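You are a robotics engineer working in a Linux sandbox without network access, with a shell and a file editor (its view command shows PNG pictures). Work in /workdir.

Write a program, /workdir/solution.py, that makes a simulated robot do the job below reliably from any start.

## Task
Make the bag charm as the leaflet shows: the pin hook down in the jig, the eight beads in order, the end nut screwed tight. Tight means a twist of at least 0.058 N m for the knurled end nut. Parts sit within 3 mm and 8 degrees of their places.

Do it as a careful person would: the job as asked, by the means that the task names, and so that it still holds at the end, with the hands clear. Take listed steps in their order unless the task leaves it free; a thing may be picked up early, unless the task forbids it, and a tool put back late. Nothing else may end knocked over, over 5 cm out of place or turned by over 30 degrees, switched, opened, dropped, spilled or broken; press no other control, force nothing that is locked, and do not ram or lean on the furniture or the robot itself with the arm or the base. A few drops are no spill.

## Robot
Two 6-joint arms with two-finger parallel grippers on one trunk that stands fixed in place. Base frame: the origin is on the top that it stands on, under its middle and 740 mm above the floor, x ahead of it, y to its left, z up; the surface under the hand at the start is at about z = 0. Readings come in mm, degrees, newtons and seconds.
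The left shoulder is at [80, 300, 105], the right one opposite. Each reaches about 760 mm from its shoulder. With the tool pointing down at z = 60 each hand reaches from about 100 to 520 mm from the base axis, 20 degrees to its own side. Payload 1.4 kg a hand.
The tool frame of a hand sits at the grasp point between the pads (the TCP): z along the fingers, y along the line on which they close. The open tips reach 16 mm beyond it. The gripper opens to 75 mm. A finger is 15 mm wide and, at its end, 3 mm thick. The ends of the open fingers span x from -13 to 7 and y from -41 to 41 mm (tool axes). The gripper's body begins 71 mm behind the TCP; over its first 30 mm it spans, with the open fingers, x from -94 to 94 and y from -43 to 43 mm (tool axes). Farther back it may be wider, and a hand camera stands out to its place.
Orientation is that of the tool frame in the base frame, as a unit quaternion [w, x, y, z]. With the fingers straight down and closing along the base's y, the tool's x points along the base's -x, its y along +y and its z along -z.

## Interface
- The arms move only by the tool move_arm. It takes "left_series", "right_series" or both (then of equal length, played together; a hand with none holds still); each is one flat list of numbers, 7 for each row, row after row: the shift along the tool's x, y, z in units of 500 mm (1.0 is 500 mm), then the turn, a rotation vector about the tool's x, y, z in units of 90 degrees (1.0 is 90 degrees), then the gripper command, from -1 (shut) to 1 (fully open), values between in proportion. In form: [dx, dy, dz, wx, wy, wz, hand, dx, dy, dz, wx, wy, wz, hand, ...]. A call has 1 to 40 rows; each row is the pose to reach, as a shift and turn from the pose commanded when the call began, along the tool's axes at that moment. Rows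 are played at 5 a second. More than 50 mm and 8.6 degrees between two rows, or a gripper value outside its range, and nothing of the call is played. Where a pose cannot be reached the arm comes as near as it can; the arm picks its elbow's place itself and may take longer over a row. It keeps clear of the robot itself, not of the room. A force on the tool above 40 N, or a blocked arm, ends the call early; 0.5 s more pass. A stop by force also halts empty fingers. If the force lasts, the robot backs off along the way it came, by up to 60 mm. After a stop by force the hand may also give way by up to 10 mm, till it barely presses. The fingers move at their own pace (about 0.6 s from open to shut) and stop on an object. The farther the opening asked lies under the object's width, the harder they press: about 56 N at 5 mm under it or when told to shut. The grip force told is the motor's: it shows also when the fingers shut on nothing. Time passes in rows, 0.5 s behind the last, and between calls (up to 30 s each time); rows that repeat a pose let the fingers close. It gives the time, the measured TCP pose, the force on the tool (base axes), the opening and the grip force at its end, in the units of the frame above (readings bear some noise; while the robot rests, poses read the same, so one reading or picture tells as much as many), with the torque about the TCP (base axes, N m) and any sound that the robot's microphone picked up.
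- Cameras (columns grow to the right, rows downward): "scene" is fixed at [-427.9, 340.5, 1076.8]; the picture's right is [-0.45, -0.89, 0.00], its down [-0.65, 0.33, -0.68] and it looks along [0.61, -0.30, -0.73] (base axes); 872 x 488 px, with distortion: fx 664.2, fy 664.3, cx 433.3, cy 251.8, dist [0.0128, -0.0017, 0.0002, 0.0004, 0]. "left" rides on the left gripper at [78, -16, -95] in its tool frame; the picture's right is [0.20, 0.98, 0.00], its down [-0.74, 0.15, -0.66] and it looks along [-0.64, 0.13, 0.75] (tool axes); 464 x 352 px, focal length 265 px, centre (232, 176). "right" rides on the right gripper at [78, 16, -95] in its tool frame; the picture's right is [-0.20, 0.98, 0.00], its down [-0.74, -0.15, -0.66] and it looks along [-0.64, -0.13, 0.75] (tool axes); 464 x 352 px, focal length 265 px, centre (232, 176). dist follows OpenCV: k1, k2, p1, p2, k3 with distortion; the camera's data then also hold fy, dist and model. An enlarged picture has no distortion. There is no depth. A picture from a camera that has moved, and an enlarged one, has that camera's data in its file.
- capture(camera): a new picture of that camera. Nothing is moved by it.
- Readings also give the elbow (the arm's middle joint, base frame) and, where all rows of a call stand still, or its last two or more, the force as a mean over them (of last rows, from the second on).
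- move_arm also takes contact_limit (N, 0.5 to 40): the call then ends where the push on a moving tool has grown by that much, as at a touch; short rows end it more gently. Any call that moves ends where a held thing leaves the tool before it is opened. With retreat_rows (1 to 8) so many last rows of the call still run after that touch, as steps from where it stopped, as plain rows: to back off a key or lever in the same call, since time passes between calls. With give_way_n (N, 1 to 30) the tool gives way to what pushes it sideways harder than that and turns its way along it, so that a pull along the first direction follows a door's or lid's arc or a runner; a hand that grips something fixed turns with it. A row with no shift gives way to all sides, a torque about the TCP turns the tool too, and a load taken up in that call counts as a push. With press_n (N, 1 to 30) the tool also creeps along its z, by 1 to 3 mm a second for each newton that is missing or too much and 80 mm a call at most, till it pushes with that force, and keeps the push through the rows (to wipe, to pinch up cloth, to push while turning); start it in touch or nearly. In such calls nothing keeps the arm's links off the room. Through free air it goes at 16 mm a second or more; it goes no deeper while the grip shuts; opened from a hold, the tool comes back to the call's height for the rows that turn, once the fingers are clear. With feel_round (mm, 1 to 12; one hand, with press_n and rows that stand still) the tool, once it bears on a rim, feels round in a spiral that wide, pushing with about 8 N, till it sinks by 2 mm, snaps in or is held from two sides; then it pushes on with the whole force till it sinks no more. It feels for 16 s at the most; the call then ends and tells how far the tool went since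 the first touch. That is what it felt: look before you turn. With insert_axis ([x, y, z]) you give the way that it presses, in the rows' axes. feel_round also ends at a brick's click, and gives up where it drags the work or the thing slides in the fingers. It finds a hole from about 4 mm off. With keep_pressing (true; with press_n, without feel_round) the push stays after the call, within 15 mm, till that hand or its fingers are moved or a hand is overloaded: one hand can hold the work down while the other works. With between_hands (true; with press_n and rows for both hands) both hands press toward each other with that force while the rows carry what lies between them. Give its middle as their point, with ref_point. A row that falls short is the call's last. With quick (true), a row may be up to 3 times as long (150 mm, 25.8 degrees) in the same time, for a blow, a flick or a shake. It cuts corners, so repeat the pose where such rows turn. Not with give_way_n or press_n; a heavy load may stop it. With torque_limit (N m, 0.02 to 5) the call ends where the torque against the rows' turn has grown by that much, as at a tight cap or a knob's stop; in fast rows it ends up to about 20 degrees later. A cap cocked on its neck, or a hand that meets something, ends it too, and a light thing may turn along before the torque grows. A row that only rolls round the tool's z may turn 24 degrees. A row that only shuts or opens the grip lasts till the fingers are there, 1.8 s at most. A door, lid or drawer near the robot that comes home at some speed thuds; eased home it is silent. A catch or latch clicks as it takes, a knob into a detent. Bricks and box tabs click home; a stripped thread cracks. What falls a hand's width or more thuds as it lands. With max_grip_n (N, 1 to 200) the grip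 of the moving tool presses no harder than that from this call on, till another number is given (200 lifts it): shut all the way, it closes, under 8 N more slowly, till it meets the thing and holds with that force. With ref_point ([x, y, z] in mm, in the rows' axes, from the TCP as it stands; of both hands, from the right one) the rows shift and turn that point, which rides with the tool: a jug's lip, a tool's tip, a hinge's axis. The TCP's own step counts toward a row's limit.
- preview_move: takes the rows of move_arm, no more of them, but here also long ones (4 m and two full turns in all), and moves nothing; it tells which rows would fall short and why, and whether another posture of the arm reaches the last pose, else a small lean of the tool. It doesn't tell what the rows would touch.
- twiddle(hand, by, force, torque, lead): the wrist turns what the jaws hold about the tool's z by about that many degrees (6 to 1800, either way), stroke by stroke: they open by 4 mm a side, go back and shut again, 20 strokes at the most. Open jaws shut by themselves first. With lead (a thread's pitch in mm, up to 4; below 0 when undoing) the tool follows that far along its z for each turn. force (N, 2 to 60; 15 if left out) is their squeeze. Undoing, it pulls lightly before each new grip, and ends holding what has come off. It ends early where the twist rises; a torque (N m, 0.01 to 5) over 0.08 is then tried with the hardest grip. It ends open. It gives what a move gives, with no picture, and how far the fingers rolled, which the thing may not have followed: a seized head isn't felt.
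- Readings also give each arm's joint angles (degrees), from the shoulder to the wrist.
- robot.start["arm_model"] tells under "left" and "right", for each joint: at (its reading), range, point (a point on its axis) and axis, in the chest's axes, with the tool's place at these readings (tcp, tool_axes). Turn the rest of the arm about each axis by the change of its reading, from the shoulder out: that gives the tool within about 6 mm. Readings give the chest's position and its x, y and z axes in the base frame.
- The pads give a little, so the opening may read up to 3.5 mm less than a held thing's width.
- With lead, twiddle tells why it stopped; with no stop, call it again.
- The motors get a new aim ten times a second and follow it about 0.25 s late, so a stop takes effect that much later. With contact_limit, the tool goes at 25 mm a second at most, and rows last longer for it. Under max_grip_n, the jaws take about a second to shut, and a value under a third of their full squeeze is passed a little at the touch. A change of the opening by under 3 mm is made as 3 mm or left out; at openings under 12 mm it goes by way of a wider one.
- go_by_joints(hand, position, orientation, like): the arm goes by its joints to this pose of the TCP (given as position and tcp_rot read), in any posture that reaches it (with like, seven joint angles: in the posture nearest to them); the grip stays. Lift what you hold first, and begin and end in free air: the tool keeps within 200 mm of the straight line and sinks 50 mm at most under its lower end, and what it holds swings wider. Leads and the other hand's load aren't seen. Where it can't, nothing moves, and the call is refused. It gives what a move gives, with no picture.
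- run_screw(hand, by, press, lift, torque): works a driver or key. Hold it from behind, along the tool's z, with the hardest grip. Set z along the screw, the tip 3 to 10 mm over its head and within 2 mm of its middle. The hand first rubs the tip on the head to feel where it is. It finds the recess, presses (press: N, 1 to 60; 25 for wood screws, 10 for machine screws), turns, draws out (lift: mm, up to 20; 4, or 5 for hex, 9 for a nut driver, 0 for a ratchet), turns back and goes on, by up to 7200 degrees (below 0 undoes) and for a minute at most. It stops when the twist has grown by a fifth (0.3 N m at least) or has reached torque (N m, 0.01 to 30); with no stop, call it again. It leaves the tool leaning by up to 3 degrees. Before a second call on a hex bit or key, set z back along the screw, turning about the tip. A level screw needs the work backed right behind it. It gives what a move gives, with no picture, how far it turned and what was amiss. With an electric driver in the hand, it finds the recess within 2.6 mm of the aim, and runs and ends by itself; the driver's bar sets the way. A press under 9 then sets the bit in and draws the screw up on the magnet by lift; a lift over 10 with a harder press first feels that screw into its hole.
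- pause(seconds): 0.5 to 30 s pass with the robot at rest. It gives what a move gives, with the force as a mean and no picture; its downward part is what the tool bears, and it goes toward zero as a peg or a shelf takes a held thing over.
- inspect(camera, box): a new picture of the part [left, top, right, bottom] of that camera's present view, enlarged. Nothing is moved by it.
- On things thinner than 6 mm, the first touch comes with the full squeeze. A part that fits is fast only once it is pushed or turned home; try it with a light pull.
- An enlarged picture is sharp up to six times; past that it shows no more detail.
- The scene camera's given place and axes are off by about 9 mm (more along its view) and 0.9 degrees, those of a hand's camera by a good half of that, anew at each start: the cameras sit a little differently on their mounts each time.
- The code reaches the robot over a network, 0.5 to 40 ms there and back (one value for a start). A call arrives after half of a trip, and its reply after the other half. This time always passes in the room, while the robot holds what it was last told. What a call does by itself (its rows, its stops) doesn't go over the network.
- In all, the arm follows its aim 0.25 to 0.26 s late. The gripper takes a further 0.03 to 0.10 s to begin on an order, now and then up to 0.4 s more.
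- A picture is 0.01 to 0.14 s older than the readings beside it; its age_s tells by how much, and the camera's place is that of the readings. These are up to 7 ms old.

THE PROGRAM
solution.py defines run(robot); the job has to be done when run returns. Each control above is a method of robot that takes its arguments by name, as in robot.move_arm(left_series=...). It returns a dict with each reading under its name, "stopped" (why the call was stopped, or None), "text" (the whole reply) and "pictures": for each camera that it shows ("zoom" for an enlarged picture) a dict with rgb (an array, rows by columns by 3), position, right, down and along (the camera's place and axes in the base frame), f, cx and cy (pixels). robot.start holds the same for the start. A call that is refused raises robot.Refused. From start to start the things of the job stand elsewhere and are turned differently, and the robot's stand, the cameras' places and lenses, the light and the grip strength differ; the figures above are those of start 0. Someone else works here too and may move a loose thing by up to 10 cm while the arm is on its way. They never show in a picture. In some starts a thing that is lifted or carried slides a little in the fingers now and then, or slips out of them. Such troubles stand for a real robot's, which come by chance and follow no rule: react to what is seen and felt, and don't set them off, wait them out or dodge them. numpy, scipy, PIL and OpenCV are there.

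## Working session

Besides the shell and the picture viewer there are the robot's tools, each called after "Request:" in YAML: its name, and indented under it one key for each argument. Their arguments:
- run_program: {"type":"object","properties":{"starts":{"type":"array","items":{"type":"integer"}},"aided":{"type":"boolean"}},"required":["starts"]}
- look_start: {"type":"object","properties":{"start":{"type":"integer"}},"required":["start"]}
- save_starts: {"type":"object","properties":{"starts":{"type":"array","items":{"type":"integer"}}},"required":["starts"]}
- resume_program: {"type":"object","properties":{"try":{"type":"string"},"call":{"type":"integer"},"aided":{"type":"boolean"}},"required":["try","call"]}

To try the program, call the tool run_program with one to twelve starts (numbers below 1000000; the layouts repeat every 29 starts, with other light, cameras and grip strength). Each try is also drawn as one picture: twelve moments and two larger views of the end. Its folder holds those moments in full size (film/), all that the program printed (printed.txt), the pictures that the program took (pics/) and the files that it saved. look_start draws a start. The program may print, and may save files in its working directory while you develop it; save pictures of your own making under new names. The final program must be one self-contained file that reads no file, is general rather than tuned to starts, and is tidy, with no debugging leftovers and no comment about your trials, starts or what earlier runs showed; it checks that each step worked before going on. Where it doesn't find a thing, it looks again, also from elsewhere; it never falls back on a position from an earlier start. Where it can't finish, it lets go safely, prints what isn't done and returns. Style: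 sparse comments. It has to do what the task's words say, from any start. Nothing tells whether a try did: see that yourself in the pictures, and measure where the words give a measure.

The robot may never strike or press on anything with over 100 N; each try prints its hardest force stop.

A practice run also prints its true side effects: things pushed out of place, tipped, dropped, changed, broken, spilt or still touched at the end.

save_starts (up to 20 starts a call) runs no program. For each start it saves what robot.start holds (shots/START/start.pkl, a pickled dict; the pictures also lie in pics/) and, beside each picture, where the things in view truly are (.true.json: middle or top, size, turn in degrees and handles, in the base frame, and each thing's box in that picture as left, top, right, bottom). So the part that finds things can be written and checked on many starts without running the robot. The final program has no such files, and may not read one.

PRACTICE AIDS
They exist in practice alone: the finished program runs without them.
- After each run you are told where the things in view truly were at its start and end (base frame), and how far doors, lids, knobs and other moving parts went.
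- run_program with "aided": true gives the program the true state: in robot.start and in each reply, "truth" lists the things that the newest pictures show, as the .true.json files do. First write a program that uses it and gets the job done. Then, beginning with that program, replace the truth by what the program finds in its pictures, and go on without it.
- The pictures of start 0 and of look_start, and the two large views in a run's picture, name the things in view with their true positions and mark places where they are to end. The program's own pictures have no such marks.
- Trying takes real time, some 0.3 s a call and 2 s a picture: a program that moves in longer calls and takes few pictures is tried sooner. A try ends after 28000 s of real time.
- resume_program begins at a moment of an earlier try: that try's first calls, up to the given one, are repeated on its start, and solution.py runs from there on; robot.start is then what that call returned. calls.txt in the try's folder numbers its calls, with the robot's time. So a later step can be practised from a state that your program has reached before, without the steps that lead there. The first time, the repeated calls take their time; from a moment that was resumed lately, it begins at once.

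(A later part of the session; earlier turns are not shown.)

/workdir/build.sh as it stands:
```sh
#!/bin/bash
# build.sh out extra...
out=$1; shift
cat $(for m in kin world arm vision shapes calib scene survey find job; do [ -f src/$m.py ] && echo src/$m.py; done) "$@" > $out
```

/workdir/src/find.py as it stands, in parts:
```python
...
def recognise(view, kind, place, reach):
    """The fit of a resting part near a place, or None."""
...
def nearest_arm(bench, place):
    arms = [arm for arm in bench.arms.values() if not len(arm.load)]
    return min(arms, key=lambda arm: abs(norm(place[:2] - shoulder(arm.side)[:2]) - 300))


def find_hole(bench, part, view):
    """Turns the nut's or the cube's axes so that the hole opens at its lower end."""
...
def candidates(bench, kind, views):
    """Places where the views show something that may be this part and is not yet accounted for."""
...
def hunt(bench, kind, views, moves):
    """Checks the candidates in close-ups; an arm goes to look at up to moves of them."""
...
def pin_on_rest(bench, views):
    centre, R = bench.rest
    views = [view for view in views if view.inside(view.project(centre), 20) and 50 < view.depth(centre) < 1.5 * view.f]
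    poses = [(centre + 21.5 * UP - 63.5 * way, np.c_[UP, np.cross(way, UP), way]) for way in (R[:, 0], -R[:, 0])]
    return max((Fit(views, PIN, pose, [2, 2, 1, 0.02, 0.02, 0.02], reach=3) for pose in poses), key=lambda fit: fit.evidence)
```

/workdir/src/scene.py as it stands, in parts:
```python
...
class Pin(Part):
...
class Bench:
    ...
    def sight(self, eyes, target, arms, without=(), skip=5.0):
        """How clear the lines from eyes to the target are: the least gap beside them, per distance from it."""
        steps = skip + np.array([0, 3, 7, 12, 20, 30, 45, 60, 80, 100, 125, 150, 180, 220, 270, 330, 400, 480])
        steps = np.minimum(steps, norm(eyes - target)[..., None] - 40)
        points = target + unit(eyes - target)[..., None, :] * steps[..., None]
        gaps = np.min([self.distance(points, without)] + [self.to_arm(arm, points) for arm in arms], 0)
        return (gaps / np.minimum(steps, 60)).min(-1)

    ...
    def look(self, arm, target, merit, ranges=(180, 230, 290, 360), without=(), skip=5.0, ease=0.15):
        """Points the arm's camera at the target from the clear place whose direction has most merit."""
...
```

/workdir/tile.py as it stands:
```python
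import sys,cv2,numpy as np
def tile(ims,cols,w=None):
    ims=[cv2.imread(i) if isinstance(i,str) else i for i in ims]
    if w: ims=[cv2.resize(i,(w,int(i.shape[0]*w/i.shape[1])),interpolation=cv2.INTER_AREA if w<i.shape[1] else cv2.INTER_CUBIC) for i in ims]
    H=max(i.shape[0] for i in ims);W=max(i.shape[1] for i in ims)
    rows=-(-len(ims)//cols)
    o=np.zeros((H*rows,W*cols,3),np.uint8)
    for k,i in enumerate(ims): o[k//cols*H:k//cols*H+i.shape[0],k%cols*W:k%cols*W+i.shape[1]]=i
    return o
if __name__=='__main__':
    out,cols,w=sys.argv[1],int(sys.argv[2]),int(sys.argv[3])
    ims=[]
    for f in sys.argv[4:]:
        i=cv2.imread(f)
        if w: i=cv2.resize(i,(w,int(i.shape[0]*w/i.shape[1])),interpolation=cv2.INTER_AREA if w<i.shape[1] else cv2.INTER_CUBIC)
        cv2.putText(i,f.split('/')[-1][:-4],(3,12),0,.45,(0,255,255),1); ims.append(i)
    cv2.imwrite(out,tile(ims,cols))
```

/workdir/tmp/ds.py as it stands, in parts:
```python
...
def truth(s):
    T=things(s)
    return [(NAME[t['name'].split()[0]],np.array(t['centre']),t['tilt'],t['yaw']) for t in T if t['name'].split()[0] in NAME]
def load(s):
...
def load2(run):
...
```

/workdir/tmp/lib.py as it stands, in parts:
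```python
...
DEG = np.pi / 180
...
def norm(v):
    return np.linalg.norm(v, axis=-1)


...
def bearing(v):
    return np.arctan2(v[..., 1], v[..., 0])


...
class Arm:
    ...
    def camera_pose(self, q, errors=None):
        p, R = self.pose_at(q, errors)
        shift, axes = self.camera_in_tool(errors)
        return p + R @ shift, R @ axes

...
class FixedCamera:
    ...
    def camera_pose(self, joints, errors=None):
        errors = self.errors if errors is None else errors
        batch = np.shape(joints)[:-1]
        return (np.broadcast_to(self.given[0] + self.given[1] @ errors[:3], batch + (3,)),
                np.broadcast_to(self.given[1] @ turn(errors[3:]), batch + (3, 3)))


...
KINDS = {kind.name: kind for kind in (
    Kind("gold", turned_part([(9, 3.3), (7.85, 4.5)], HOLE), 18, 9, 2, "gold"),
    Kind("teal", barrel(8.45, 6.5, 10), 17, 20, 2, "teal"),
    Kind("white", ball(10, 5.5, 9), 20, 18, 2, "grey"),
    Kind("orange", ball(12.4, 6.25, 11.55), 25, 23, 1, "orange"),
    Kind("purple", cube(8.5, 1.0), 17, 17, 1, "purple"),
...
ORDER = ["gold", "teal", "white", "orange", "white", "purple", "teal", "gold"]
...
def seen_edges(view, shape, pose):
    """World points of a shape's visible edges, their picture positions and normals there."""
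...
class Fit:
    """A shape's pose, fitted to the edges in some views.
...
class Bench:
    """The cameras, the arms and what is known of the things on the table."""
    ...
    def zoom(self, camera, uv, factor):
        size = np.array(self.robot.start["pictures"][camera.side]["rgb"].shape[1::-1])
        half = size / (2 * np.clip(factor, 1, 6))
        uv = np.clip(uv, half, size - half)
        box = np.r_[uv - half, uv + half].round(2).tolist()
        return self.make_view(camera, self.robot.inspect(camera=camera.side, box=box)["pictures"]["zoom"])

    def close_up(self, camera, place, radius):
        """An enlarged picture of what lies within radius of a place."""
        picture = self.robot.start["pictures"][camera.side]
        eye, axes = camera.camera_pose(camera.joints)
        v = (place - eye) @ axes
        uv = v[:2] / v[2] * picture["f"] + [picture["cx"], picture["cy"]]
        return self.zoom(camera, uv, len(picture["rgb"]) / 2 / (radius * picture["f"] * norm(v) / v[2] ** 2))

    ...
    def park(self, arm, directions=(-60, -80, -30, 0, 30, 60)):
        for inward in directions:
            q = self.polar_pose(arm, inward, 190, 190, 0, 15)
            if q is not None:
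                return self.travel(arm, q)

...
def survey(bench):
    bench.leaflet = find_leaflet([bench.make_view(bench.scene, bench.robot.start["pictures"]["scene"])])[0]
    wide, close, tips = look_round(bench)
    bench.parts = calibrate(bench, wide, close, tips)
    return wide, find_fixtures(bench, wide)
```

```bash
cd /workdir && cat src/calib.py src/scene.py
```

```text
# ------------------------------------------------------------- calibration

class Mark:
    """A thing at rest that the cameras are calibrated on: x, y, z and yaw."""

    def __init__(self, place, yaw=0.0, level=None, doubt=6.0):
        self.state = np.r_[place, yaw]
        self.level, self.doubt = place[2] if level is None else level, doubt

    @property
    def pose(self):
        return self.state[:3], spin(2, self.state[3])


class Sighting:
    """The direction, and perhaps the distance, at which a camera saw a point of a mark."""

    def __init__(self, view, mark, uv, blur, point=(0, 0, 0), distance=None):
        self.camera, self.joints, self.mark, self.point = view.camera, view.joints, mark, point
        self.direction = view.ray(uv) @ view.axes
        self.noise = np.hypot(blur / view.f, 0.0006)
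        self.distance = distance


def damped(off):
    """Misfit vectors, shortened where they are too long to be trusted."""
    size = norm(off)[..., None] + 1e-9
    return (off * np.sqrt(4 * np.log1p(size ** 2 / 4)) / size).ravel()


def adjust(cameras, sightings, tips=()):
    """Fits the cameras' and joints' errors and the marks' places to all sightings.

    The points of the sightings in tips are fingertips, in the tool's axes.
    """
    marks = list(dict.fromkeys(s.mark for s in sightings))
    ends = np.cumsum([0] + [len(camera.errors) for camera in cameras])
    usual, spread = (np.concatenate([getattr(camera, name) for camera in cameras]) for name in ("USUAL", "SPREAD"))
    groups = [[s for s in sightings if s.camera is camera] for camera in cameras]
    sightings = sum(groups, [])
    joints = [np.reshape([s.joints for s in group], (-1, 6)) for group in groups]
    index = np.array([marks.index(s.mark) for s in sightings])
    point, direction, noise = (np.array([getattr(s, name) for s in sightings], float) for name in ("point", "direction", "noise"))
    distance = np.array([s.distance or np.inf for s in sightings])
    first = np.array([mark.state for mark in marks])
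    level, doubt = np.array([(mark.level, mark.doubt) for mark in marks]).T
    cache = {}

    def misfits(x):
        errors = np.split(usual + x[:ends[-1]] * spread, ends[1:-1])
        for camera, q, e in zip(cameras, joints, errors):
            if camera not in cache or np.any(cache[camera][0] != e):
                cache[camera] = (e, *camera.camera_pose(q, e))
        eye, axes = (np.concatenate([cache[camera][k] for camera in cameras]) for k in (1, 2))
        states = first + x[ends[-1]:].reshape(-1, 4) * [1, 1, 1, 0.02]
        world = states[index, :3] + np.einsum("nij,nj->ni", spin(2, states[index, 3]), point)
        seen = np.einsum("ni,nij->nj", world - eye, axes)
        off = np.c_[np.cross(unit(seen), direction) / noise[:, None], (norm(seen) / distance - np.isfinite(distance)) / 0.012]
        mounts = {arm: arm.camera_in_tool(errors[cameras.index(arm)]) for arm in {s.camera for s in tips}}
        aside = [np.cross(unit((s.point - mounts[s.camera][0]) @ mounts[s.camera][1]), s.direction) / s.noise for s in tips]
        return np.concatenate([damped(off), damped(np.reshape(aside, (-1, 3))), x[:ends[-1]], x[ends[-1]:] / 200,
                               (states[:, 2] - level) / doubt])

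    x = np.r_[(np.concatenate([camera.errors for camera in cameras]) - usual) / spread, np.zeros(first.size)]
    result = least_squares(misfits, x, max_nfev=30, xtol=1e-4, ftol=1e-4)
    for camera, e in zip(cameras, np.split(usual + result.x[:ends[-1]] * spread, ends[1:-1])):
        camera.errors = e
    for mark, state in zip(marks, first + result.x[ends[-1]:].reshape(-1, 4) * [1, 1, 1, 0.02]):
        mark.state = state
    for s, off in zip(sightings, result.fun[:4 * len(sightings)].reshape(-1, 4)):
        s.misfit = off


def clusters(places, radius, count):
    """Index lists of the biggest groups of places that lie within radius of one of them."""
    near = norm(places[:, None, :2] - places[None, :, :2]) < radius
    groups = []
    while near.any() and len(groups) < count:
        members = np.flatnonzero(near[near.sum(1).argmax()])
        groups.append(members)
        near[:, members] = near[members] = False
    return groups


def rest_level(kind, z):
    """The height of a standing part's middle, on the table or on a board, whichever is nearer z."""
    return kind.height / 2 + BOARD_TOP * (z > kind.height / 2 + BOARD_TOP / 2)


def calibrate_roughly(cameras, blobs, tips):
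    """Calibrates on colour blobs (view, kind's name, position); gives the beads as (kind, mark)."""
    beads = []
    for radius, blur, names in ((70, 4.0, ("purple", "orange", "pink", "green")), (28, 1.5, BLOBS), (14, 0.7, BLOBS), (11, 0.5, BLOBS)):
        known, beads, sightings = beads, [], []
        for name in names:
            kind, seen = KINDS[name], [(view, uv) for view, n, uv in blobs if n == name]
            for view, _ in seen:
                view.update()
            places = np.reshape([view.on_level(uv, kind.height / 2 + 5) for view, uv in seen], (-1, 3))
            for members in clusters(places, radius, kind.count):
                mark = Mark(np.median(places[members], 0))
                for other, before in known:
                    if other is kind and radius < 20 and norm(before.state[:2] - mark.state[:2]) < 12:
                        mark.level, mark.doubt = rest_level(kind, before.state[2]), 3.0 if radius > 12 else 1.5
                if len(members) > 1:
                    beads.append((kind, mark))
                    vague = 2.5 if name in ("gold", "white") else 1
                    sightings += [Sighting(view, mark, uv, vague * blur * view.f / 265) for view, uv in (seen[i] for i in members)]
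        if sightings:
            adjust(cameras, sightings, tips)
    return beads


def fingertip(view, sign):
    """A sighting of one open finger's tip in an enlarged picture of its own camera, or None."""
    arm = view.camera
    (p, R), opening = view.tools[[hand[0] for hand in view.hands].index(arm)]
    view.tools = []
    point = np.array([6, sign * (opening / 2 + 2), 16])
    tip = p + R @ point
    fit = search(view, Solid(FINGER * [1, sign, 1], [], 0.25), [(tip, R)], 14, [5, 5, 0.01] + [1e-4] * 3,
                 axes_along(unit(tip - view.eye)), grain=0.25)
    return Sighting(view, None, view.project(fit.p), 1.0, point) if fit and fit.score > 0.35 else None


# --------------------------------------------------------------- the bench

class Part:
    def __init__(self, kind, pose):
        self.kind, (self.p, self.R) = kind, pose
        self.known = False

    @property
    def pose(self):
        return self.p, self.R

    def distance(self, points):
        x, y, z = np.moveaxis((points - self.p) @ self.R, -1, 0)
        half = self.kind.width / 2
        if self.kind.square:
            return to_box(np.stack([x, y, z], -1), 0, 0.0, half)
        d = np.stack([np.hypot(x, y) - half + 2, np.abs(z) - self.kind.height / 2 + 2], -1)
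        return norm(np.maximum(d, 0)) + np.minimum(d.max(-1), 0) - 2


class Pin(Part):
    def __init__(self, pose):
        super().__init__(None, pose)

    def at(self, z):
        return self.p + z * self.R[:, 2]

    def distance(self, points):
        hook = to_box((points - self.p) @ self.R, -12.5 * UP, 0.0, np.array([7.5, 6, 15.5]))
        return np.minimum(hook, to_rod(points, self.p, self.at(PIN_TIP), 1.5))


def to_fixture(points, pose, boxes):
    """Distance to boxes (x, y, half length, half width, height) that stand on the table."""
    local = (points - pose[0]) @ pose[1]
    return np.min([to_box(local, np.array([x, y, 0]), 0.0, np.array(half)) for x, y, *half in boxes], 0)


BOARD_BOXES = [(0, 0, 85, 60, 10)] + [(x, y, 1.5, 1.5, 16) for x in (-55, 0, 55) for y in (-30, 30)]
JIG_BOXES = [(0, 0, 40, 25, 34), (0, 0, 62, 13, 3), (-51, 0, 5, 5, 6), (51, 0, 5, 5, 6)]
REST_BOXES = [(0, 0, 65, 20, 6), (-50, 0, 5, 20, 25), (50, 0, 5, 20, 25)]


class Bench:
    """The cameras, the arms and what is known of the things on the table."""

    def __init__(self, robot):
        self.robot = robot
        self.arms = {side: Arm(robot, side) for side in SIDE}
        self.scene = FixedCamera(robot.start["pictures"]["scene"])
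        self.cameras = [self.scene] + list(self.arms.values())
        self.tables = {}
        for camera in self.cameras:
            self.note_table(camera, robot.start["pictures"][camera.side]["rgb"])
        self.leaflet, self.leaflet_doubt = None, 70.0
        self.boards, self.jig, self.rest, self.pin, self.parts = [], None, None, None, []

    def other(self, arm):
        return self.arms["left" if arm.side == "right" else "right"]

    def note_table(self, camera, rgb):
        colour = table_colour(rgb)
        if colour is not None:
            self.tables.setdefault(camera.side, []).append(colour)

    def make_view(self, camera, picture):
        seen = self.tables.get(camera.side) or sum(self.tables.values(), [])
        view = View(camera, picture, np.median(seen, 0))
        view.hands = [(arm, view.joints if arm is camera else arm.joints, arm.opening) for arm in self.arms.values()]
        view.update()
        return view

    def capture(self, camera):
        picture = self.robot.capture(camera=camera.side)["pictures"][camera.side]
        self.note_table(camera, picture["rgb"])
        return self.make_view(camera, picture)

    def zoom(self, camera, uv, factor):
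        size = np.array(self.robot.start["pictures"][camera.side]["rgb"].shape[1::-1])
        half = size / (2 * np.clip(factor, 1, 6))
        uv = np.clip(uv, half, size - half)
        box = np.r_[uv - half, uv + half].round(2).tolist()
        return self.make_view(camera, self.robot.inspect(camera=camera.side, box=box)["pictures"]["zoom"])

    def close_up(self, camera, place, radius):
        """An enlarged picture of what lies within radius of a place."""
        picture = self.robot.start["pictures"][camera.side]
        eye, axes = camera.camera_pose(camera.joints)
        v = (place - eye) @ axes
        uv = v[:2] / v[2] * picture["f"] + [picture["cx"], picture["cy"]]
        return self.zoom(camera, uv, len(picture["rgb"]) / 2 / (radius * picture["f"] * norm(v) / v[2] ** 2))

    def hidden(self, view):
        """The pixels in which the robot or the leaflet may show."""
        mask = paint_hull(view, leaflet_points(*self.leaflet, self.leaflet_doubt / 2))
        for arm, q, opening in view.hands:
            mask |= paint_spheres(view, *arm.spheres(q, opening))
        for a, b, radius in POSTS:
            mask |= paint_spheres(view, np.linspace(a, b, int(norm(b - a) / 25) + 2), np.full(99, radius))
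        return mask

    def distance(self, points, without=()):
        """From points to the nearest thing that is not an arm."""
        foot, yaw = self.leaflet
        slide = spin(2, yaw) @ X * self.leaflet_doubt
        d = [to_leaflet(points, foot + s * slide, yaw) - self.leaflet_doubt / 4 for s in (-1, 1)]
        d += [to_rod(points, *post) for post in POSTS]
        d += [to_box(points, shoulder(side) * [1, 1, 0], 0.0, np.array([37, 102, 20])) for side in SIDE]
        d += [points[..., 2] - (45 if self.jig is None else 0)]
        fixtures = [(board, BOARD_BOXES) for board in self.boards] + [(self.jig, JIG_BOXES), (self.rest, REST_BOXES)]
        d = np.min(d, 0)
        low = points[..., 2] < 90
        for pose, boxes in fixtures:
            if pose is not None and not any(pose is thing for thing in without):
                d[low] = np.minimum(d[low], to_fixture(points[low], pose, boxes))
        for thing in self.parts + [self.pin]:
            if thing is not None and not any(thing is other for other in without):
                near = norm(points - thing.p) < (260 if thing is self.pin else 90)
                d[near] = np.minimum(d[near], thing.distance(points[near]))
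        return d

    def clearance(self, arm, q, opening=None, without=(), load=None):
        """The least gap between the arm with its load and anything else; the other arm may be left out."""
        hand = np.r_[hand_spheres(arm.side, arm.grip if opening is None else opening), arm.load if load is None else load]
        centres, radii = arm_spheres(*arm.links(q), hand)
        room = (self.distance(centres[..., :-3, :], without) - radii[:-3]).min(-1)
        bulky = (radii > 8) | (np.arange(len(radii)) % 5 == 0)
        on_hand = np.flatnonzero(bulky[:len(hand)])
        own = norm(centres[..., on_hand, None, :] - centres[..., None, -3:, :]) - radii[-3:] - radii[on_hand, None]
        room = np.minimum(room, own.min((-1, -2)) + 10)
        if not any(self.other(arm) is thing for thing in without):
            room = np.minimum(room, (self.to_arm(self.other(arm), centres[..., bulky, :]) - radii[bulky]).min(-1) - 15)
        return room

    def to_arm(self, arm, points, q=None):
        centres, radii = arm.spheres(arm.joints if q is None else q, arm.grip)
        bulky = (radii > 5) | (np.arange(len(radii)) % 5 == 0)
        return (norm(points[..., None, :] - centres[bulky]) - radii[bulky]).min(-1)

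    def sight(self, eyes, target, arms, without=(), skip=5.0):
        """How clear the lines from eyes to the target are: the least gap beside them, per distance from it."""
        steps = skip + np.array([0, 3, 7, 12, 20, 30, 45, 60, 80, 100, 125, 150, 180, 220, 270, 330, 400, 480])
        steps = np.minimum(steps, norm(eyes - target)[..., None] - 40)
        points = target + unit(eyes - target)[..., None, :] * steps[..., None]
        gaps = np.min([self.distance(points, without)] + [self.to_arm(arm, points) for arm in arms], 0)
        return (gaps / np.minimum(steps, 60)).min(-1)

    def travel(self, arm, q, margin=22.0, **options):
        """Takes the arm to these joint angles; the other arm gives way if it has to."""
        other = self.other(arm)
        if self.clearance(arm, q) < min(margin, self.clearance(arm, q, without=[other])):
            self.park(other, q)
        try:
            path = find_path(arm.joints, q, lambda qs: self.clearance(arm, qs), margin)
        except Trouble:
            self.park(other, q)
            path = find_path(arm.joints, q, lambda qs: self.clearance(arm, qs), margin / 2)
        return arm.follow(path[1:], **options)

    def polar_pose(self, arm, inward, radius, height, swing, tilt):
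        """Joints for a pose given about the shoulder (degrees), drawn in until it is clear; or None."""
        direction = -SIDE[arm.side] * inward * DEG
        radii = np.arange(radius, 130, -20.0)
        points = shoulder(arm.side) * [1, 1, 0] + radii[:, None] * (spin(2, direction) @ X) + height * UP
        q, room = arm.reach(points, orient(direction - SIDE[arm.side] * swing * DEG, tilt * DEG))
        good = np.flatnonzero((room > 4) & (self.clearance(arm, q) > 25))
        return q[good[0]] if len(good) else None

    def park(self, arm, others_goal=None):
        """Folds the arm beside its foot, clear of where the other arm is to go."""
        other = self.other(arm)
        for inward in (-60, -80, -30, 0, 30, 60, -110, 90):
            q = self.polar_pose(arm, inward, 190, 190, 0, 15)
            if q is None:
                continue
            centres, radii = arm.spheres(q, arm.grip)
            if others_goal is None or (self.to_arm(other, centres, others_goal) - radii).min() > 45:
                return arm.follow(find_path(arm.joints, q, lambda qs: self.clearance(arm, qs), 22)[1:])

    def look(self, arm, target, merit, ranges=(180, 230, 290, 360), without=(), skip=5.0, ease=0.15):
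        """Points the arm's camera at the target from the clear place whose direction has most merit."""
        heading, tilt, far = grid(np.arange(0, 360, 10) * DEG, np.arange(-20, 75, 10) * DEG, ranges)
        R = orient(heading, tilt)
        place, axes = arm.camera_in_tool()
        way = R @ unit(axes @ [0, -0.15, 1])
        eye = target - far[:, None] * way
        q, room = arm.reach(eye - R @ place, R)
        keep = room > 6
        keep[keep] = self.clearance(arm, q[keep], 75) > 25
        if not keep.any():
            raise Trouble("no place to look from")
        q, eye, far, way = q[keep], eye[keep], far[keep], way[keep]
        clear = np.minimum(self.sight(eye, target, [self.other(arm)], without, skip), 0.15)
        score = merit(-way) + 8 * clear - far / 700 - ease * np.abs(q - arm.joints).max(1)
        best = q[score.argmax()]
        if np.abs(best - arm.joints).max() > 4 * DEG or arm.grip < 70:
            self.travel(arm, best, grip=75)
```

```bash
cd /workdir && cat src/survey.py src/find.py src/dev.py src/exp4.py tmp/ds.py
```

```text
# -------------------------------------------------------------- the survey

# inward turn, radius, height, swing and tilt of the poses that each arm looks from
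SURVEY = [(-25, 200, 190, 0, 12), (15, 200, 190, 0, 12), (55, 200, 190, 0, 12), (95, 200, 190, 10, 15),
          (85, 300, 160, -55, 15), (65, 340, 180, 45, 22), (50, 400, 200, -10, 28), (25, 300, 130, 55, 25),
          (5, 380, 170, -10, 20), (-5, 330, 130, 75, 10)]


def scene_tiles(bench):
    return [bench.zoom(bench.scene, uv, 2.7) for uv in itertools.product((145, 436, 727), (81, 244, 407))]


def look_round(bench):
    """Wide views, close-ups of beads and fingertip sightings from all three cameras."""
    for arm in bench.arms.values():
        bench.park(arm)
    wide, close, tips = scene_tiles(bench), [], []
    for arm in bench.arms.values():
        for number, pose in enumerate(SURVEY):
            q = bench.polar_pose(arm, *pose)
            if q is None:
                continue
            bench.travel(arm, q, grip=75)
            view = bench.capture(arm)
            wide.append(view)
            spots = [uv for _, uv, _ in colour_blobs(view, bench.hidden(view))]
            close += [bench.zoom(arm, uv, 6) for uv in spots if norm(view.on_level(uv, 10) - view.eye) < 480]
            for sign in (-1, 1) if number % 4 == 1 else ():
                p, R = arm.pose
                tips.append(fingertip(bench.close_up(arm, p + R @ [4, sign * 39, 12], 20), sign))
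        bench.park(arm)
    return wide, close, [tip for tip in tips if tip]


def upright_poses(kind, p):
    return [(p, spin(2, yaw * DEG)) for yaw in (range(0, 90, 10) if kind.square else [0])]


def calibrate(bench, wide, close, tips):
    """Calibrates the arms and cameras on the beads, and gives those."""
    blobs = [(view, name, uv) for view in wide for name, uv, _ in colour_blobs(view, bench.hidden(view))]
    beads = calibrate_roughly(bench.cameras, blobs, tips)
    for reach in (6, 2):
        sightings = []
        for view in close + [view for view in wide if view.camera is bench.scene]:
            view.update()
            for kind, mark in beads:
                p = mark.state[:3]
                if view.inside(view.project(p), 12 * view.f / view.depth(p)):
                    fit = search(view, kind.shape, upright_poses(kind, p), reach, [6, 6, 6, 0.01, 0.01, 1], count=2)
                    if fit and fit.score > 0.38:
                        sightings.append(Sighting(view, mark, view.project(fit.p), 0.5))
        for kind, mark in beads:
            mark.level, mark.doubt = rest_level(kind, mark.state[2] - 2), 0.5
        if len(sightings) < 12:
            raise Trouble("too few beads are in view to calibrate on")
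        adjust(bench.cameras, sightings, tips)
    for view in wide + close:
        view.update()
    return [Part(kind, mark.pose) for kind, mark in beads if any(s.mark is mark for s in sightings)]


def fit_fixture(views, masks, shape, pose):
    def shows(view, mask):
        uv = view.project(pose[0] + 15 * UP)
        return view.inside(uv, 20) and not mask[int(uv[1]), int(uv[0])] and 50 < view.depth(pose[0]) < 2 * view.f

    views = [view for view, mask in zip(views, masks) if shows(view, mask)]
    return Fit(views, shape, Fit(views, shape, pose, LYING_FLAT, reach=7).pose, LYING_FLAT, reach=2.5)


def woodiness(mosaic):
    colours = mosaic.colours
    return np.clip(-4 * (colours[..., 1] + colours[..., 2]), 0, 1) * is_tint(colours, "wood", 0.3) * (colours[..., 0] > -0.2)


def find_fixtures(bench, views):
    """Finds the leaflet, the boards, the jig and the pin's rest; gives the mosaic of the table."""
    for _ in range(2):
        bench.leaflet = find_leaflet(views[:9] + views[9::2], bench.leaflet)[0]
    bench.leaflet_doubt = 15.0
    masks = [bench.hidden(view) for view in views]
    low, high = Mosaic(views, masks, 9), Mosaic(views, masks, JIG_TOP)

    def best(found, shape):
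        fits = [fit_fixture(views, masks, shape, pose) for _, pose in found]
        return sorted([fit for fit in fits if fit.score > 0.2], key=lambda fit: -fit.score)

    jigs = best(high.rectangles(woodiness(high), JIG_HALF, 3), JIG)
    if not jigs:
        raise Trouble("the jig was not found")
    bench.jig = jigs[0].pose
    grey = is_tint(low.colours, "grey", 0.17) & (low.colours[..., 0] > 0)
    bench.boards = [fit.pose for fit in best(low.rectangles(grey, BOARD_HALF, 3), BOARD)[:2]]
    wood = woodiness(low) * (to_fixture(low.places, bench.jig, JIG_BOXES) > 12)
    bench.rest = next((fit.pose for fit in best(low.rectangles(wood, REST_HALF, 2), REST)), None)
    return low


def survey(bench):
    bench.leaflet = find_leaflet([bench.make_view(bench.scene, bench.robot.start["pictures"]["scene"])])[0]
    wide, close, tips = look_round(bench)
    bench.parts = calibrate(bench, wide, close, tips)
    return wide, find_fixtures(bench, wide)


# ---------------------------------------------------------- finding things

def resting_poses(kind, p):
    if kind.square:
        return upright_poses(kind, p)
    slants = [(0, 0)] + [(tilt, yaw) for tilt, step in ((25, 60), (50, 36), (70, 30)) for yaw in range(0, 360, step)]
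    return [(p, spin(2, yaw * DEG) @ spin(1, tilt * DEG)) for tilt, yaw in slants + [(90, y) for y in range(0, 180, 15)]]


def lowest(kind, pose):
    return pose[0][2] + (kind.shape.points @ pose[1][2]).min()


def has_colour(view, kind, pose):
    """Whether what shows inside the part's outline is coloured like it."""
    p, R = pose
    rim = trace(outline(p + kind.shape.points @ R.T, view.eye), 2.0)[0]
    points = np.concatenate([p + share * (rim - p) for share in (0.25, 0.5, 0.7, 0.85)])
    points = points[view.inside(view.project(points)) & ~view.covered(points)]
    if len(points) < 10:
        return False
    colours = sample(view.colours(), view.project(points))
    if kind.name == "nut":
        return all(bead_coloured(colours, name).mean() < 0.25 for name in ("teal", "purple", "orange", "pink", "green", "gold"))
    if kind.name == "white":
        return (is_tint(colours, "grey", 0.25) & (colours[:, 0] > 0)).mean() > 0.35
    return bead_coloured(colours, kind.name).mean() > (0.1 if kind.name == "gold" else 0.25)


def recognise(view, kind, place, reach):
    """The fit of a resting part near a place, or None."""
    grain = max(0.5, 1.2 * view.depth(place) / view.f)
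    fits = [Fit([view], kind.shape, pose, [6, 6, 6, 0.25, 0.25, 0.25], reach=2.4 * grain)
            for _, pose in match(view, kind.shape, resting_poses(kind, place), reach, grain, 6)]
    fits = [fit for fit in fits if fit.score > 0.4 and fit.shown > 0.6 and -9 < lowest(kind, fit.pose) < 20
            and has_colour(view, kind, fit.pose)]
    return max(fits, key=lambda fit: fit.evidence, default=None)


def hole_contrast(view, part, direction):
    """How much the middle of a part's face differs from the rest of that face."""
    face, axes = part.p + direction * part.kind.height / 2, axes_along(direction)
    colours = view.colours()
    core, rest = (sample(colours, view.project(face + np.concatenate([ring(r, 0, 16) for r in radii]) @ axes.T))
                  for radii in ((0.6, 1.3, 2.0), (4.0, 5.0)))
    return np.percentile(norm(core - np.median(rest, 0)), 70) - np.median(norm(rest - np.median(rest, 0)))


def nearest_arm(bench, place):
    arms = [arm for arm in bench.arms.values() if not len(arm.load)]
    return min(arms, key=lambda arm: abs(norm(place[:2] - shoulder(arm.side)[:2]) - 300))


def find_hole(bench, part, view):
    """Turns the nut's or the cube's axes so that the hole opens at its lower end."""
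    x, y, z = part.R.T
    faces = sorted([x, y, z, -x, -y, -z] if part.kind.square else [z, -z], key=lambda face: -face[2])
    for _ in range(4):
        for face in list(faces):
            centre = part.p + face * part.kind.height / 2
            if (face @ unit(view.eye - centre) > 0.3 and bench.sight(view.eye, centre, [], [part], 3.0) > 0.15
                    and not view.covered(centre[None])[0]):
                holed = hole_contrast(view, part, face) > 0.2
                faces = [face] if holed else [f for f in faces if f @ face < 0.5 and (f @ face > -0.5 or not part.kind.square)]
                if all(abs(f @ faces[0]) > 0.5 for f in faces) and len(faces) < (3 if part.kind.square else 2):
                    across = min((x, y, z), key=lambda axis: abs(axis @ faces[0]))
                    part.R, part.known = np.c_[across, np.cross(-faces[0], across), -faces[0]], True
                    return
        arm = nearest_arm(bench, part.p)
        open_faces = [f for f in faces if f[2] > -0.5]
        face = max(open_faces or faces, key=lambda f: bench.sight(part.p + 200 * unit(f + UP), part.p + 8 * f, [], [part], 3.0))
        bench.look(arm, part.p + 8 * face, lambda way: 2 * np.minimum(way @ face, 0.7), without=[part], skip=3.0)
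        view = bench.close_up(arm, part.p, 22)
        fit = search(view, part.kind.shape, [part.pose], 8, [4, 4, 4, 0.03, 0.03, 0.03])
        if fit:
            view.slide(part.p - fit.p)
    raise Trouble(f"the hole of the {part.kind.name} part was not seen")


def candidates(bench, kind, views):
    """Places where the views show something that may be this part and is not yet accounted for."""
    masks = [bench.hidden(view) for view in views]
    places = np.reshape([view.on_level(uv, 12) for view, mask in zip(views, masks)
                         for name, uv, _ in colour_blobs(view, mask) if name == kind.name], (-1, 3))
    places = [np.median(places[members], 0) for members in clusters(places, 15, 6)] if len(places) else []
    places += list(Mosaic(views, masks, 13).spots(90))
    things = [part.p for part in bench.parts]
    fresh = []
    for place in places:
        fixed = [to_fixture(place, pose, boxes) for pose, boxes in ((bench.jig, JIG_BOXES), (bench.rest, REST_BOXES)) if pose]
        if (all(norm(place[:2] - p[:2]) > 15 for p in things) and min(fixed) > 3
                and min(norm(place - shoulder(side)) for side in SIDE) < 740
                and bench.distance(place[None] * [1, 1, 0] + 20 * UP, bench.parts + bench.boards)[0] > 0):
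            things.append(place)
            fresh.append(place)
    return fresh


def hunt(bench, kind, views, moves):
    """Checks the candidates in close-ups; an arm goes to look at up to moves of them."""
    places = candidates(bench, kind, views)
    eye = bench.scene.camera_pose(bench.scene.joints)[0]
    scene = views[0] if views[0].camera is bench.scene else bench.zoom(bench.scene, (0, 0), 1)
    whole = bench.zoom(bench.scene, scene.size / 2, 1)
    for by_hand in (False, True):
        for place in places[:moves if by_hand else 30]:
            camera = nearest_arm(bench, place) if by_hand else bench.scene
            try:
                if by_hand:
                    bench.look(camera, place, lambda way: np.minimum(way[:, 2], 0.85), skip=15.0)
                elif not whole.inside(whole.project(place), 8) or bench.sight(eye, place, bench.arms.values(), skip=15.0) < 0:
                    continue
            except Trouble:
                continue
            fit = recognise(bench.close_up(camera, place, 30), kind, place, 12)
            if fit and all(norm(fit.p - part.p) > 12 for part in bench.parts):
                bench.parts.append(Part(kind, fit.pose))
                return bench.parts[-1]
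    return None


def pin_on_rest(bench, views):
    centre, R = bench.rest
    views = [view for view in views if view.inside(view.project(centre), 20) and 50 < view.depth(centre) < 1.5 * view.f]
    poses = [(centre + 21.5 * UP - 63.5 * way, np.c_[UP, np.cross(way, UP), way]) for way in (R[:, 0], -R[:, 0])]
    return max((Fit(views, PIN, pose, [2, 2, 1, 0.02, 0.02, 0.02], reach=3) for pose in poses), key=lambda fit: fit.evidence)


# ---- development helpers
import pickle, time, traceback, base64, zlib
np.set_printoptions(precision=2, suppress=True, linewidth=200)
LOG = []
OUT = open('out.txt', 'w', buffering=1)
T0 = time.time()
def say(*a): print('%5.0f' % (time.time() - T0), *a, file=OUT)
def keep(tag, v, **k):
    LOG.append(dict(tag=tag, side=v.camera.side, png=cv2.imencode('.png', v.rgb)[1], f=v.f, centre=v.centre, joints=v.joints, table=v.table,
                    hands=[(a.side, q, o) for a, q, o in v.hands], **k)); return v
def state(b):
    return dict(errors=[c.errors for c in b.cameras], leaflet=b.leaflet, doubt=b.leaflet_doubt, boards=b.boards, jig=b.jig, rest=b.rest, tables=b.tables,
                parts=[(p.kind.name, p.p, p.R) for p in b.parts], pin=None if b.pin is None else b.pin.pose)
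def dump(b, **k):
    pickle.dump(dict(log=LOG, start={k: v for k, v in b.robot.start.items() if k != 'truth'}, state=state(b), **k), open('log.pkl', 'wb'))
def run(robot):
    b=Bench(robot)
    try:
        wide,low=survey(b)
        for v in wide: keep('wide',v)
        say('jig',b.jig[0],bearing(b.jig[1][:,0])/DEG,'rest',b.rest[0],'boards',[x[0] for x in b.boards])
        for p in b.parts: say(p.kind.name,p.p)
        b.parts.append(Part(KINDS['orange'],(b.rest[0]+20*UP,np.eye(3))))
        nut=[t for t in robot.start['truth'] if 'nut' in t['name']]
        c,R=b.rest
        targets=[('pin',c+21*UP,[(c+21*UP,100)]+[(c+21*UP+R[:,0]*x,26) for x in (-70,70)]),('jig',b.jig[0]+33*UP,[(b.jig[0]+33*UP,14),(b.jig[0]+20*UP,60)])]
        targets+=[('nut',np.array(t['centre']),[(np.array(t['centre']),14)]) for t in nut]
        for tag,target,shots in targets:
            arm=b.arms['left' if target[1]>0 else 'right']
            q,eye=b.viewpoints(arm,target,(180,))
            d=unit(eye-target); chosen=[int(d[:,2].argmax())]
            for _ in range(3):
                chosen.append(int((np.min(angle_between(d[:,None],d[chosen]),1)*(d[:,2]>.4)).argmax()))
            for i in chosen:
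                say(tag,d[i],b.travel(arm,q[i]))
                for place,r in shots: keep(tag,b.close_up(arm,place,r),r=r)
            b.park(arm)
    except Exception: say(traceback.format_exc()); print('FAILED')
    dump(b)
import sys,pickle,json,time,types,glob;sys.path.insert(0,'/workdir');sys.path.insert(0,'/workdir/tmp')
from tile import tile
from lib import *
import lib
np.set_printoptions(precision=2,suppress=True,linewidth=200)
RUNS={int(r.split('start')[1]):r for r in glob.glob('/workdir/runs/00[78]_start*')}
NAME={'gold':'gold','teal':'teal','white':'white','large':'orange','purple':'purple','knurled':'nut','pink':'pink','green':'green','black':'black'}
def things(s):
    T=[]
    for c in ('scene','left','right'):
        for t in json.load(open(f'/workdir/shots/{s%29}/pics/000_{c}.true.json'))['things']:
            if not any(u['name']==t['name'] and u['centre']==t['centre'] for u in T): T.append(t)
    return T
def truth(s):
    T=things(s)
    return [(NAME[t['name'].split()[0]],np.array(t['centre']),t['tilt'],t['yaw']) for t in T if t['name'].split()[0] in NAME]
def load(s):
    D=pickle.load(open(RUNS[s]+'/log.pkl','rb'))
    b=Bench(types.SimpleNamespace(start=D['start'])); cams={c.side:c for c in b.cameras}; V=[]
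    for e in D['log']:
        if e['tag']=='survey': b.note_table(cams[e['side']],cv2.imdecode(e['png'],1))
    for e in D['log']:
        v=View.__new__(View); v.camera=cams[e['side']]; v.table=np.median(b.tables[e['side']],0); v.rgb=cv2.imdecode(e['png'],1); v.f=e['f']; v.centre=e['centre']; v.size=np.array(v.rgb.shape[1::-1]); v.joints=e['joints']; v.fields={}
        v.hands=[]
        for arm,(c,r) in zip(b.arms.values(),e['arms']):
            op=e.get('opening',75); H=hand_spheres(arm.side,op)[:,:3]; C=c[:len(H)]
            R=Rotation.align_vectors(C-C.mean(0),H-H.mean(0))[0].as_matrix(); p=C.mean(0)-R@H.mean(0)
            v.hands.append((arm,v.joints if arm is v.camera else ik(arm.side,p,R)[0],op))
        v.update(); v.e=e; v.tag=e['tag']; V.append(v)
    b.leaflet,_=find_leaflet([V[0]]); b.leaflet_doubt=30
    return b,V
def draw(v,shape,pose,im=None,col=(0,255,0),k=1):
    if im is None: im=cv2.resize(v.rgb[...,::-1],None,fx=k,fy=k,interpolation=cv2.INTER_CUBIC)
    for u in seen_edges(v,shape,pose)[1]*k: im[int(u[1]):int(u[1])+1+(k>1),int(u[0]):int(u[0])+1+(k>1)]=col
    return im
def crop(im,uv,r,w=200):
    return cv2.resize(cv2.getRectSubPix(im,(int(2*r),int(2*r)),(float(uv[0]),float(uv[1]))),(w,w),interpolation=cv2.INTER_CUBIC)
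def rough(s):
    b,V=load(s)
    b.tips=[t for t in [fingertip(v,v.e['s']) for v in V if v.tag=='finger' and v.e['s']] if t]
    blobs=[(v,k,uv) for v in V if v.tag in('tile','survey') for k,uv,_ in colour_blobs(v,b.hidden(v))]
    beads=calibrate_roughly(b.cameras,blobs,b.tips)
    for v in V: v.update()
    return b,V,beads
def fine(b,V,beads,use_truth=None,dist=False):
    S=[]
    for v in V:
        if v.tag not in('blob','tile'): continue
        for k,m in beads:
            p=m.state[:3]
            if not v.inside(v.project(p),14*v.f/v.depth(p)): continue
            poses=[(p,spin(2,a*DEG)) for a in (np.arange(0,90,10) if k.name in('purple','green') else [0])]
            f=search(v,k.shape,poses,6,[20,20,20,.01,.01,1] if v.tag=='blob' else [5,5,5,.01,.01,1],count=2)
            if f is None or f.score<.35: continue
            s=Sighting(v,m,v.project(f.p),.5,distance=norm(f.p-v.eye) if dist and v.tag=='blob' else None); s.view=v; s.fit=f; s.kind=k; S.append(s)
    for k,m in beads: m.level=rest_level(k,m.state[2]-2); m.doubt=.5
    adjust(b.cameras,S,b.tips)
    for v in V: v.update()
    return S
def cal(s):
    b,V=load(s); C=pickle.load(open(f'/workdir/tmp/cal{s}.pkl','rb'))
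    for c,e in zip(b.cameras,C['errors']): c.errors=e
    for v in V: v.update()
    return b,V,C
def load2(run):
    D=pickle.load(open(glob.glob(f'/workdir/runs/{run}')[0]+'/log.pkl','rb')); S=D['state']
    b=Bench(types.SimpleNamespace(start=D['start'])); cams={c.side:c for c in b.cameras}; V=[]
    for c,e in zip(b.cameras,S['errors']): c.errors=e
    b.leaflet,b.leaflet_doubt,b.boards,b.jig,b.rest,b.tables=[S[k] for k in('leaflet','doubt','boards','jig','rest','tables')]
    b.parts=[Part(KINDS[k],(p,R)) for k,p,R in S['parts']]
    for e in D['log']:
        v=View.__new__(View); v.camera=cams[e['side']]; v.table=e['table']; v.rgb=cv2.imdecode(e['png'],1); v.f=e['f']; v.centre=e['centre']; v.size=np.array(v.rgb.shape[1::-1]); v.joints=e['joints']; v.fields={}
        v.hands=[(cams[s],q,o) for s,q,o in e['hands']]; v.update(); v.e=e; v.tag=e['tag']; V.append(v)
    b.D=D
    return b,V
def bgr(v): return v.rgb[...,::-1].copy()
```

View /workdir/start0/pics/000_scene.png

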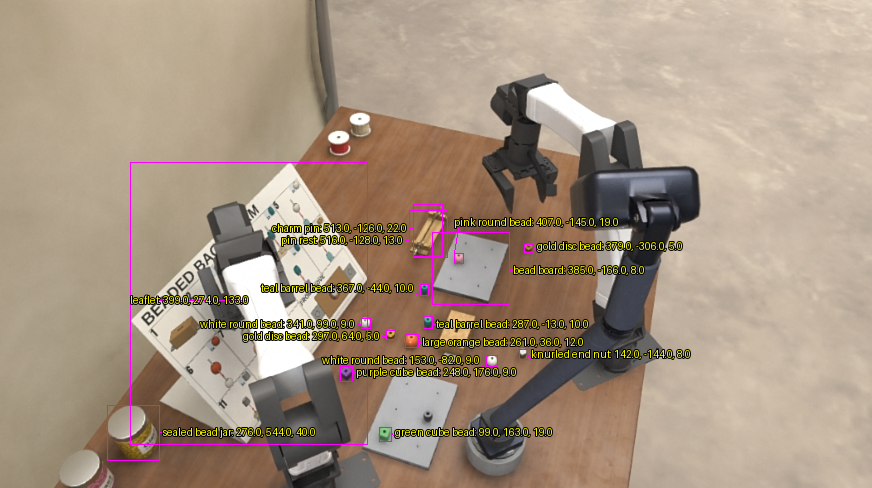

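```bash
cd /workdir && df -h . | tail -1 && du -sh runs/009* && ls runs/009_start2 && head -5 runs/009_start2/calls.txt && tail -3 runs/009_start2/calls.txt && python - <<'E'
import json,numpy as np
for s in range(29):
    T=[]
    for c in ('scene','left','right'):
        T+=json.load(open(f'shots/{s}/pics/000_{c}.true.json'))['things']
    p=[t for t in T if t['name']=='charm pin']; r=[t for t in T if t['name']=='pin rest']
    print(s, p and (p[0]['centre'],p[0].get('yaw')), r and (r[0]['centre'],r[0].get('yaw')))
E
```

```text
/dev/vda        252G  2.2G   79G   3% /
49M	runs/009_start15
51M	runs/009_start2
48M	runs/009_start26
45M	runs/009_start6
calls.txt
film
film.png
log.pkl
out.txt
pics
printed.txt
solution.py
1 3.3 s move_arm
2 6.1 s move_arm
3 6.1 s inspect
4 6.1 s inspect
5 6.1 s inspect
164 147.1 s move_arm
165 147.1 s inspect
166 152.9 s move_arm
0 ([513.0, -126.0, 22.0], 42.0) ([516.0, -128.0, 13.0], -48.0)
1 ([332.0, -266.0, 22.0], -1.0) ([332.0, -269.0, 13.0], -91.0)
2 ([418.0, -160.0, 22.0], -2.0) ([418.0, -163.0, 13.0], -92.0)
3 ([407.0, -92.0, 22.0], 0.0) ([408.0, -95.0, 13.0], -90.0)
4 ([428.0, -34.0, 22.0], -2.0) []
5 ([430.0, -129.0, 22.0], 5.0) ([431.0, -132.0, 13.0], -85.0)
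6 ([446.0, -253.0, 22.0], 15.0) ([447.0, -256.0, 13.0], -75.0)
7 ([424.0, -208.0, 22.0], 14.0) ([425.0, -211.0, 13.0], -76.0)
8 ([328.0, -303.0, 22.0], 0.0) ([329.0, -306.0, 13.0], -90.0)
9 ([311.0, -188.0, 22.0], 1.0) ([312.0, -191.0, 13.0], -89.0)
10 ([470.0, -172.0, 22.0], 3.0) ([470.0, -175.0, 13.0], -87.0)
11 ([546.0, 113.0, 22.0], 79.0) ([550.0, 112.0, 13.0], -11.0)
12 ([361.0, -185.0, 22.0], -8.0) ([361.0, -188.0, 13.0], -98.0)
13 ([465.0, 9.0, 22.0], 5.0) ([466.0, 6.0, 13.0], -85.0)
14 ([375.0, -192.0, 22.0], -3.0) ([375.0, -195.0, 13.0], -93.0)
15 ([453.0, 4.0, 22.0], 3.0) ([454.0, 1.0, 13.0], -87.0)
16 ([353.0, -171.0, 22.0], 22.0) ([355.0, -174.0, 13.0], -68.0)
17 ([429.0, -135.0, 22.0], 23.0) ([431.0, -138.0, 13.0], -67.0)
18 ([412.0, -211.0, 22.0], 32.0) ([414.0, -214.0, 13.0], -58.0)
19 ([458.0, -8.0, 22.0], -26.0) []
20 ([422.0, -45.0, 22.0], 3.0) ([422.0, -48.0, 13.0], -87.0)
21 ([429.0, -136.0, 22.0], -5.0) ([429.0, -140.0, 13.0], -95.0)
22 ([409.0, -168.0, 22.0], 2.0) ([409.0, -171.0, 13.0], -88.0)
23 ([456.0, -214.0, 22.0], 10.0) ([457.0, -217.0, 13.0], -80.0)
24 ([591.0, -261.0, 22.0], 30.0) ([593.0, -264.0, 13.0], -60.0)
25 ([455.0, -62.0, 22.0], -17.0) ([454.0, -65.0, 13.0], -107.0)
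26 ([455.0, -217.0, 22.0], 21.0) ([457.0, -220.0, 13.0], -69.0)
27 ([409.0, -98.0, 22.0], -8.0) ([409.0, -101.0, 13.0], -98.0)
28 ([341.0, -191.0, 22.0], -11.0) ([341.0, -195.0, 13.0], -101.0)
```

```bash
cd /workdir && python - <<'E'
import re
s=open('src/find.py').read()
s=s.replace('''    eye = bench.scene.camera_pose(bench.scene.joints)[0]
    scene = views[0] if views[0].camera is bench.scene else bench.zoom(bench.scene, (0, 0), 1)
    whole = bench.zoom(bench.scene, scene.size / 2, 1)
''','''    whole = bench.zoom(bench.scene, (0, 0), 1)
''').replace("bench.sight(eye, place, bench.arms.values(), skip=15.0)","bench.sight(whole.eye, place, bench.arms.values(), skip=15.0)")
open('src/find.py','w').write(s)
E
cat > src/dev.py <<'E'


# ---- development helpers
import pickle, time, traceback, base64, zlib, sys, os
np.set_printoptions(precision=2, suppress=True, linewidth=200)
LOG = []
OUT = open('out.txt', 'w', buffering=1)
T0 = time.time()
CALLS = [0]
def say(*a): print('%4.0f c%d' % (time.time() - T0, CALLS[0]), *a, file=OUT)
def caller(skip=('make_view', 'logged_view', 'zoom', 'close_up', 'capture', '<listcomp>', '<genexpr>', 'caller')):
    f = sys._getframe(1)
    while f.f_code.co_name in skip: f = f.f_back
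    return f.f_code.co_name
_make_view = Bench.make_view
def logged_view(self, camera, picture):
    v = _make_view(self, camera, picture); tag = caller()
    v.entry = dict(tag=tag, side=v.camera.side, png=cv2.imencode('.jpg' if tag == 'look_round' and v.f > 300 else '.png', v.rgb)[1], f=v.f, centre=v.centre, joints=v.joints, table=v.table, call=CALLS[0],
                   hands=[(a.side, q, o) for a, q, o in v.hands], marks={}, n=len(LOG))
    LOG.append(v.entry); return v
Bench.make_view = logged_view
def mark(views, shape, fit):
    for v in views:
        if hasattr(v, 'entry'):
            uv = seen_edges(v, shape, fit.pose)[1]; old = v.entry['marks'].get(id(shape))
            if old is None or len(views) > 1 or fit.evidence >= old[2]: v.entry['marks'][id(shape)] = (uv.astype(np.float32), fit.score, fit.evidence if len(views) == 1 else 1e9)
_fit = Fit.__init__
def logged_fit(self, views, shape, *a, **k):
    _fit(self, views, shape, *a, **k); mark(views, shape, self)
Fit.__init__ = logged_fit
def state(b):
    return dict(errors=[c.errors for c in b.cameras], leaflet=b.leaflet, doubt=b.leaflet_doubt, boards=b.boards, jig=b.jig, rest=b.rest, tables=b.tables,
                parts=[(p.kind.name, p.p, p.R) for p in b.parts], flags=[{k: v for k, v in vars(p).items() if k not in ('kind', 'p', 'R')} for p in b.parts],
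                pin=None if b.pin is None else b.pin.pose, pinflags=None if b.pin is None else {k: v for k, v in vars(b.pin).items() if k not in ('kind', 'p', 'R')},
                arms={s: (a.aim, a.grip, a.reading and {k: v for k, v in a.reading.items() if k not in ('pictures', 'truth')}) for s, a in b.arms.items()}, call=CALLS[0])
POINTS = []
def checkpoint(b, name): POINTS.append((name, pickle.loads(pickle.dumps(state(b))))); say('checkpoint', name)
def dump(b, **k):
    pickle.dump(dict(log=LOG, start={k: v for k, v in b.robot.start.items() if k != 'truth'}, state=state(b), points=POINTS, **k), open('log.pkl', 'wb'))
class Proxy:
    def __init__(self, robot, start=None):
        self.real, self.start, self.Refused = robot, start or robot.start, robot.Refused
    def __getattr__(self, name):
        def call(**k):
            CALLS[0] += 1
            r = getattr(self.real, name)(**k)
            if r.get('stopped'): say('   stopped:', r['stopped'])
            snd = [l for l in r.get('text', '').split('\n') if 'sound' in l.lower() or 'heard' in l.lower()]
            if snd: say('   ', snd)
            return r
        return call
def brief(x):
    if isinstance(x, Part): return '%s@%s z%s' % (x.kind.name if x.kind else 'pin', x.p.round(1), x.R[:, 2].round(2))
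    if isinstance(x, Kind): return x.name
    if isinstance(x, Arm): return x.side
    if isinstance(x, Fit): return 'fit(%s z%s s%.2f e%.0f sh%.2f)' % (x.p.round(1), x.R[:, 2].round(2), x.score, x.evidence, x.shown)
    if isinstance(x, View): return 'v%d' % x.entry['n'] if hasattr(x, 'entry') else 'view'
    if isinstance(x, np.ndarray): return str(x.round(2)) if x.size < 8 else 'arr'
    if isinstance(x, (str, bool, int, type(None))): return str(x)
    if isinstance(x, float): return '%.2f' % x
    if isinstance(x, (list, tuple)): return '(' + ','.join(map(brief, x[:4])) + ')' if len(x) < 5 else '[%d]' % len(x)
    if type(x).__name__ == 'Grasp': return 'grasp(%s hp%s axis%s open%.0f)' % (x.arm.side, x.p.round(1), x.R[:, 2].round(2), x.opening)
    return ''
DEPTH = [0]
def trace_calls(*names):
    def wrap_(fn):
        def traced(*a, **k):
            DEPTH[0] += 1; pad = ' ' * DEPTH[0]; head = fn.__name__ + '(' + ' '.join(filter(None, map(brief, a))) + ')'
            try: r = fn(*a, **k); say(pad + head, '->', brief(r)); return r
            except Trouble as e: say(pad + head, 'TROUBLE', e); raise
            finally: DEPTH[0] -= 1
        return traced
    for n in names:
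        if '.' in n: c, m = n.split('.'); setattr(globals()[c], m, wrap_(getattr(globals()[c], m)))
        else: globals()[n] = wrap_(globals()[n])
E
cat > src/exp5.py <<'E'
trace_calls('hunt','recognise','find_hole','hole_contrast','pin_on_rest','Bench.look')
def run(robot):
    b=Bench(Proxy(robot))
    try:
        wide,low=survey(b)
        say('jig',b.jig[0],bearing(b.jig[1][:,0])/DEG,'rest',b.rest and b.rest[0],'boards',[x[0] for x in b.boards])
        b.pin=Pin(pin_on_rest(b,wide).pose)
        for p in b.parts: say(p.kind.name,p.p)
        checkpoint(b,'survey')
        for name in set(ORDER)|{'nut'}:
            kind=KINDS[name]
            while sum(p.kind is kind for p in b.parts)<kind.count:
                if not hunt(b,kind,wide,8): print('missing',name); break
        for p in list(b.parts):
            if p.kind.name in ('pink','green','black'): continue
            arm=nearest_arm(b,p.p)
            try:
                b.look(arm,p.p,lambda way:np.minimum(way[:,2],.8),without=[p])
                v=b.close_up(arm,p.p,26); f=recognise(v,p.kind,p.p,10)
                if f is None: print('not recognised',p.kind.name); continue
                p.p,p.R=f.pose
                if p.kind.name in('nut','purple'): find_hole(b,p,v)
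            except Trouble as e: print(p.kind.name,e)
        for a in b.arms.values(): b.park(a)
    except Exception: say(traceback.format_exc()); print('FAILED')
    dump(b)
E
./build.sh solution.py src/dev.py src/exp5.py && ./build.sh tmp/lib.py && export OMP_NUM_THREADS=1 OPENBLAS_NUM_THREADS=1 && cat > tmp/t20.py <<'E'
from ds import *
b,V=load2('009_start26')
wide=[v for v in V if v.tag=='wide']
t=time.time(); f=pin_on_rest(b,wide); b.pin=Pin(f.pose); print(f.p,f.R[:,2],time.time()-t)
t=time.time(); C=candidates(b,KINDS['nut'],wide); print(len(C),time.time()-t, [ (i,c) for i,c in enumerate(C) if norm(c[:2]-[x for x in truth(26) if x[0]=='nut'][0][1][:2])<15])
class R:
    def __init__(s,start): s.start=start
b.travel=lambda arm,q,**k: print('travel',q/DEG)
for p in b.parts[:3]:
    t=time.time(); b.look(nearest_arm(b,p.p),p.p,lambda way:np.minimum(way[:,2],.8),without=[p]); print(time.time()-t)
v=[v for v in V if v.tag=='nut'][0]; c=[x for x in truth(26) if x[0]=='nut'][0][1]
t=time.time(); f=recognise(v,KINDS['nut'],c,10); print(f.p,f.R[:,2],f.score,time.time()-t)
E
python tmp/t20.py
```

```text
[ 433.66 -164.39   23.15] [ 0.34 -0.94  0.01] 0.4194955825805664
59 3.2473089694976807 [(1, array([ 370. , -307.5,   13. ]))]
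travel [ 34.07  41.64  59.09  71.43  -8.03 -33.83]
0.11980700492858887
travel [-53.11  23.85  87.61  75.41  10.25 -50.7 ]
0.12096095085144043
travel [-39.58  25.89  83.63  71.42   1.89 -37.66]
0.13231587409973145
[ 370.19 -304.15    1.91] [0.01 1.   0.02] 0.5708141225289853 0.19281601905822754
```

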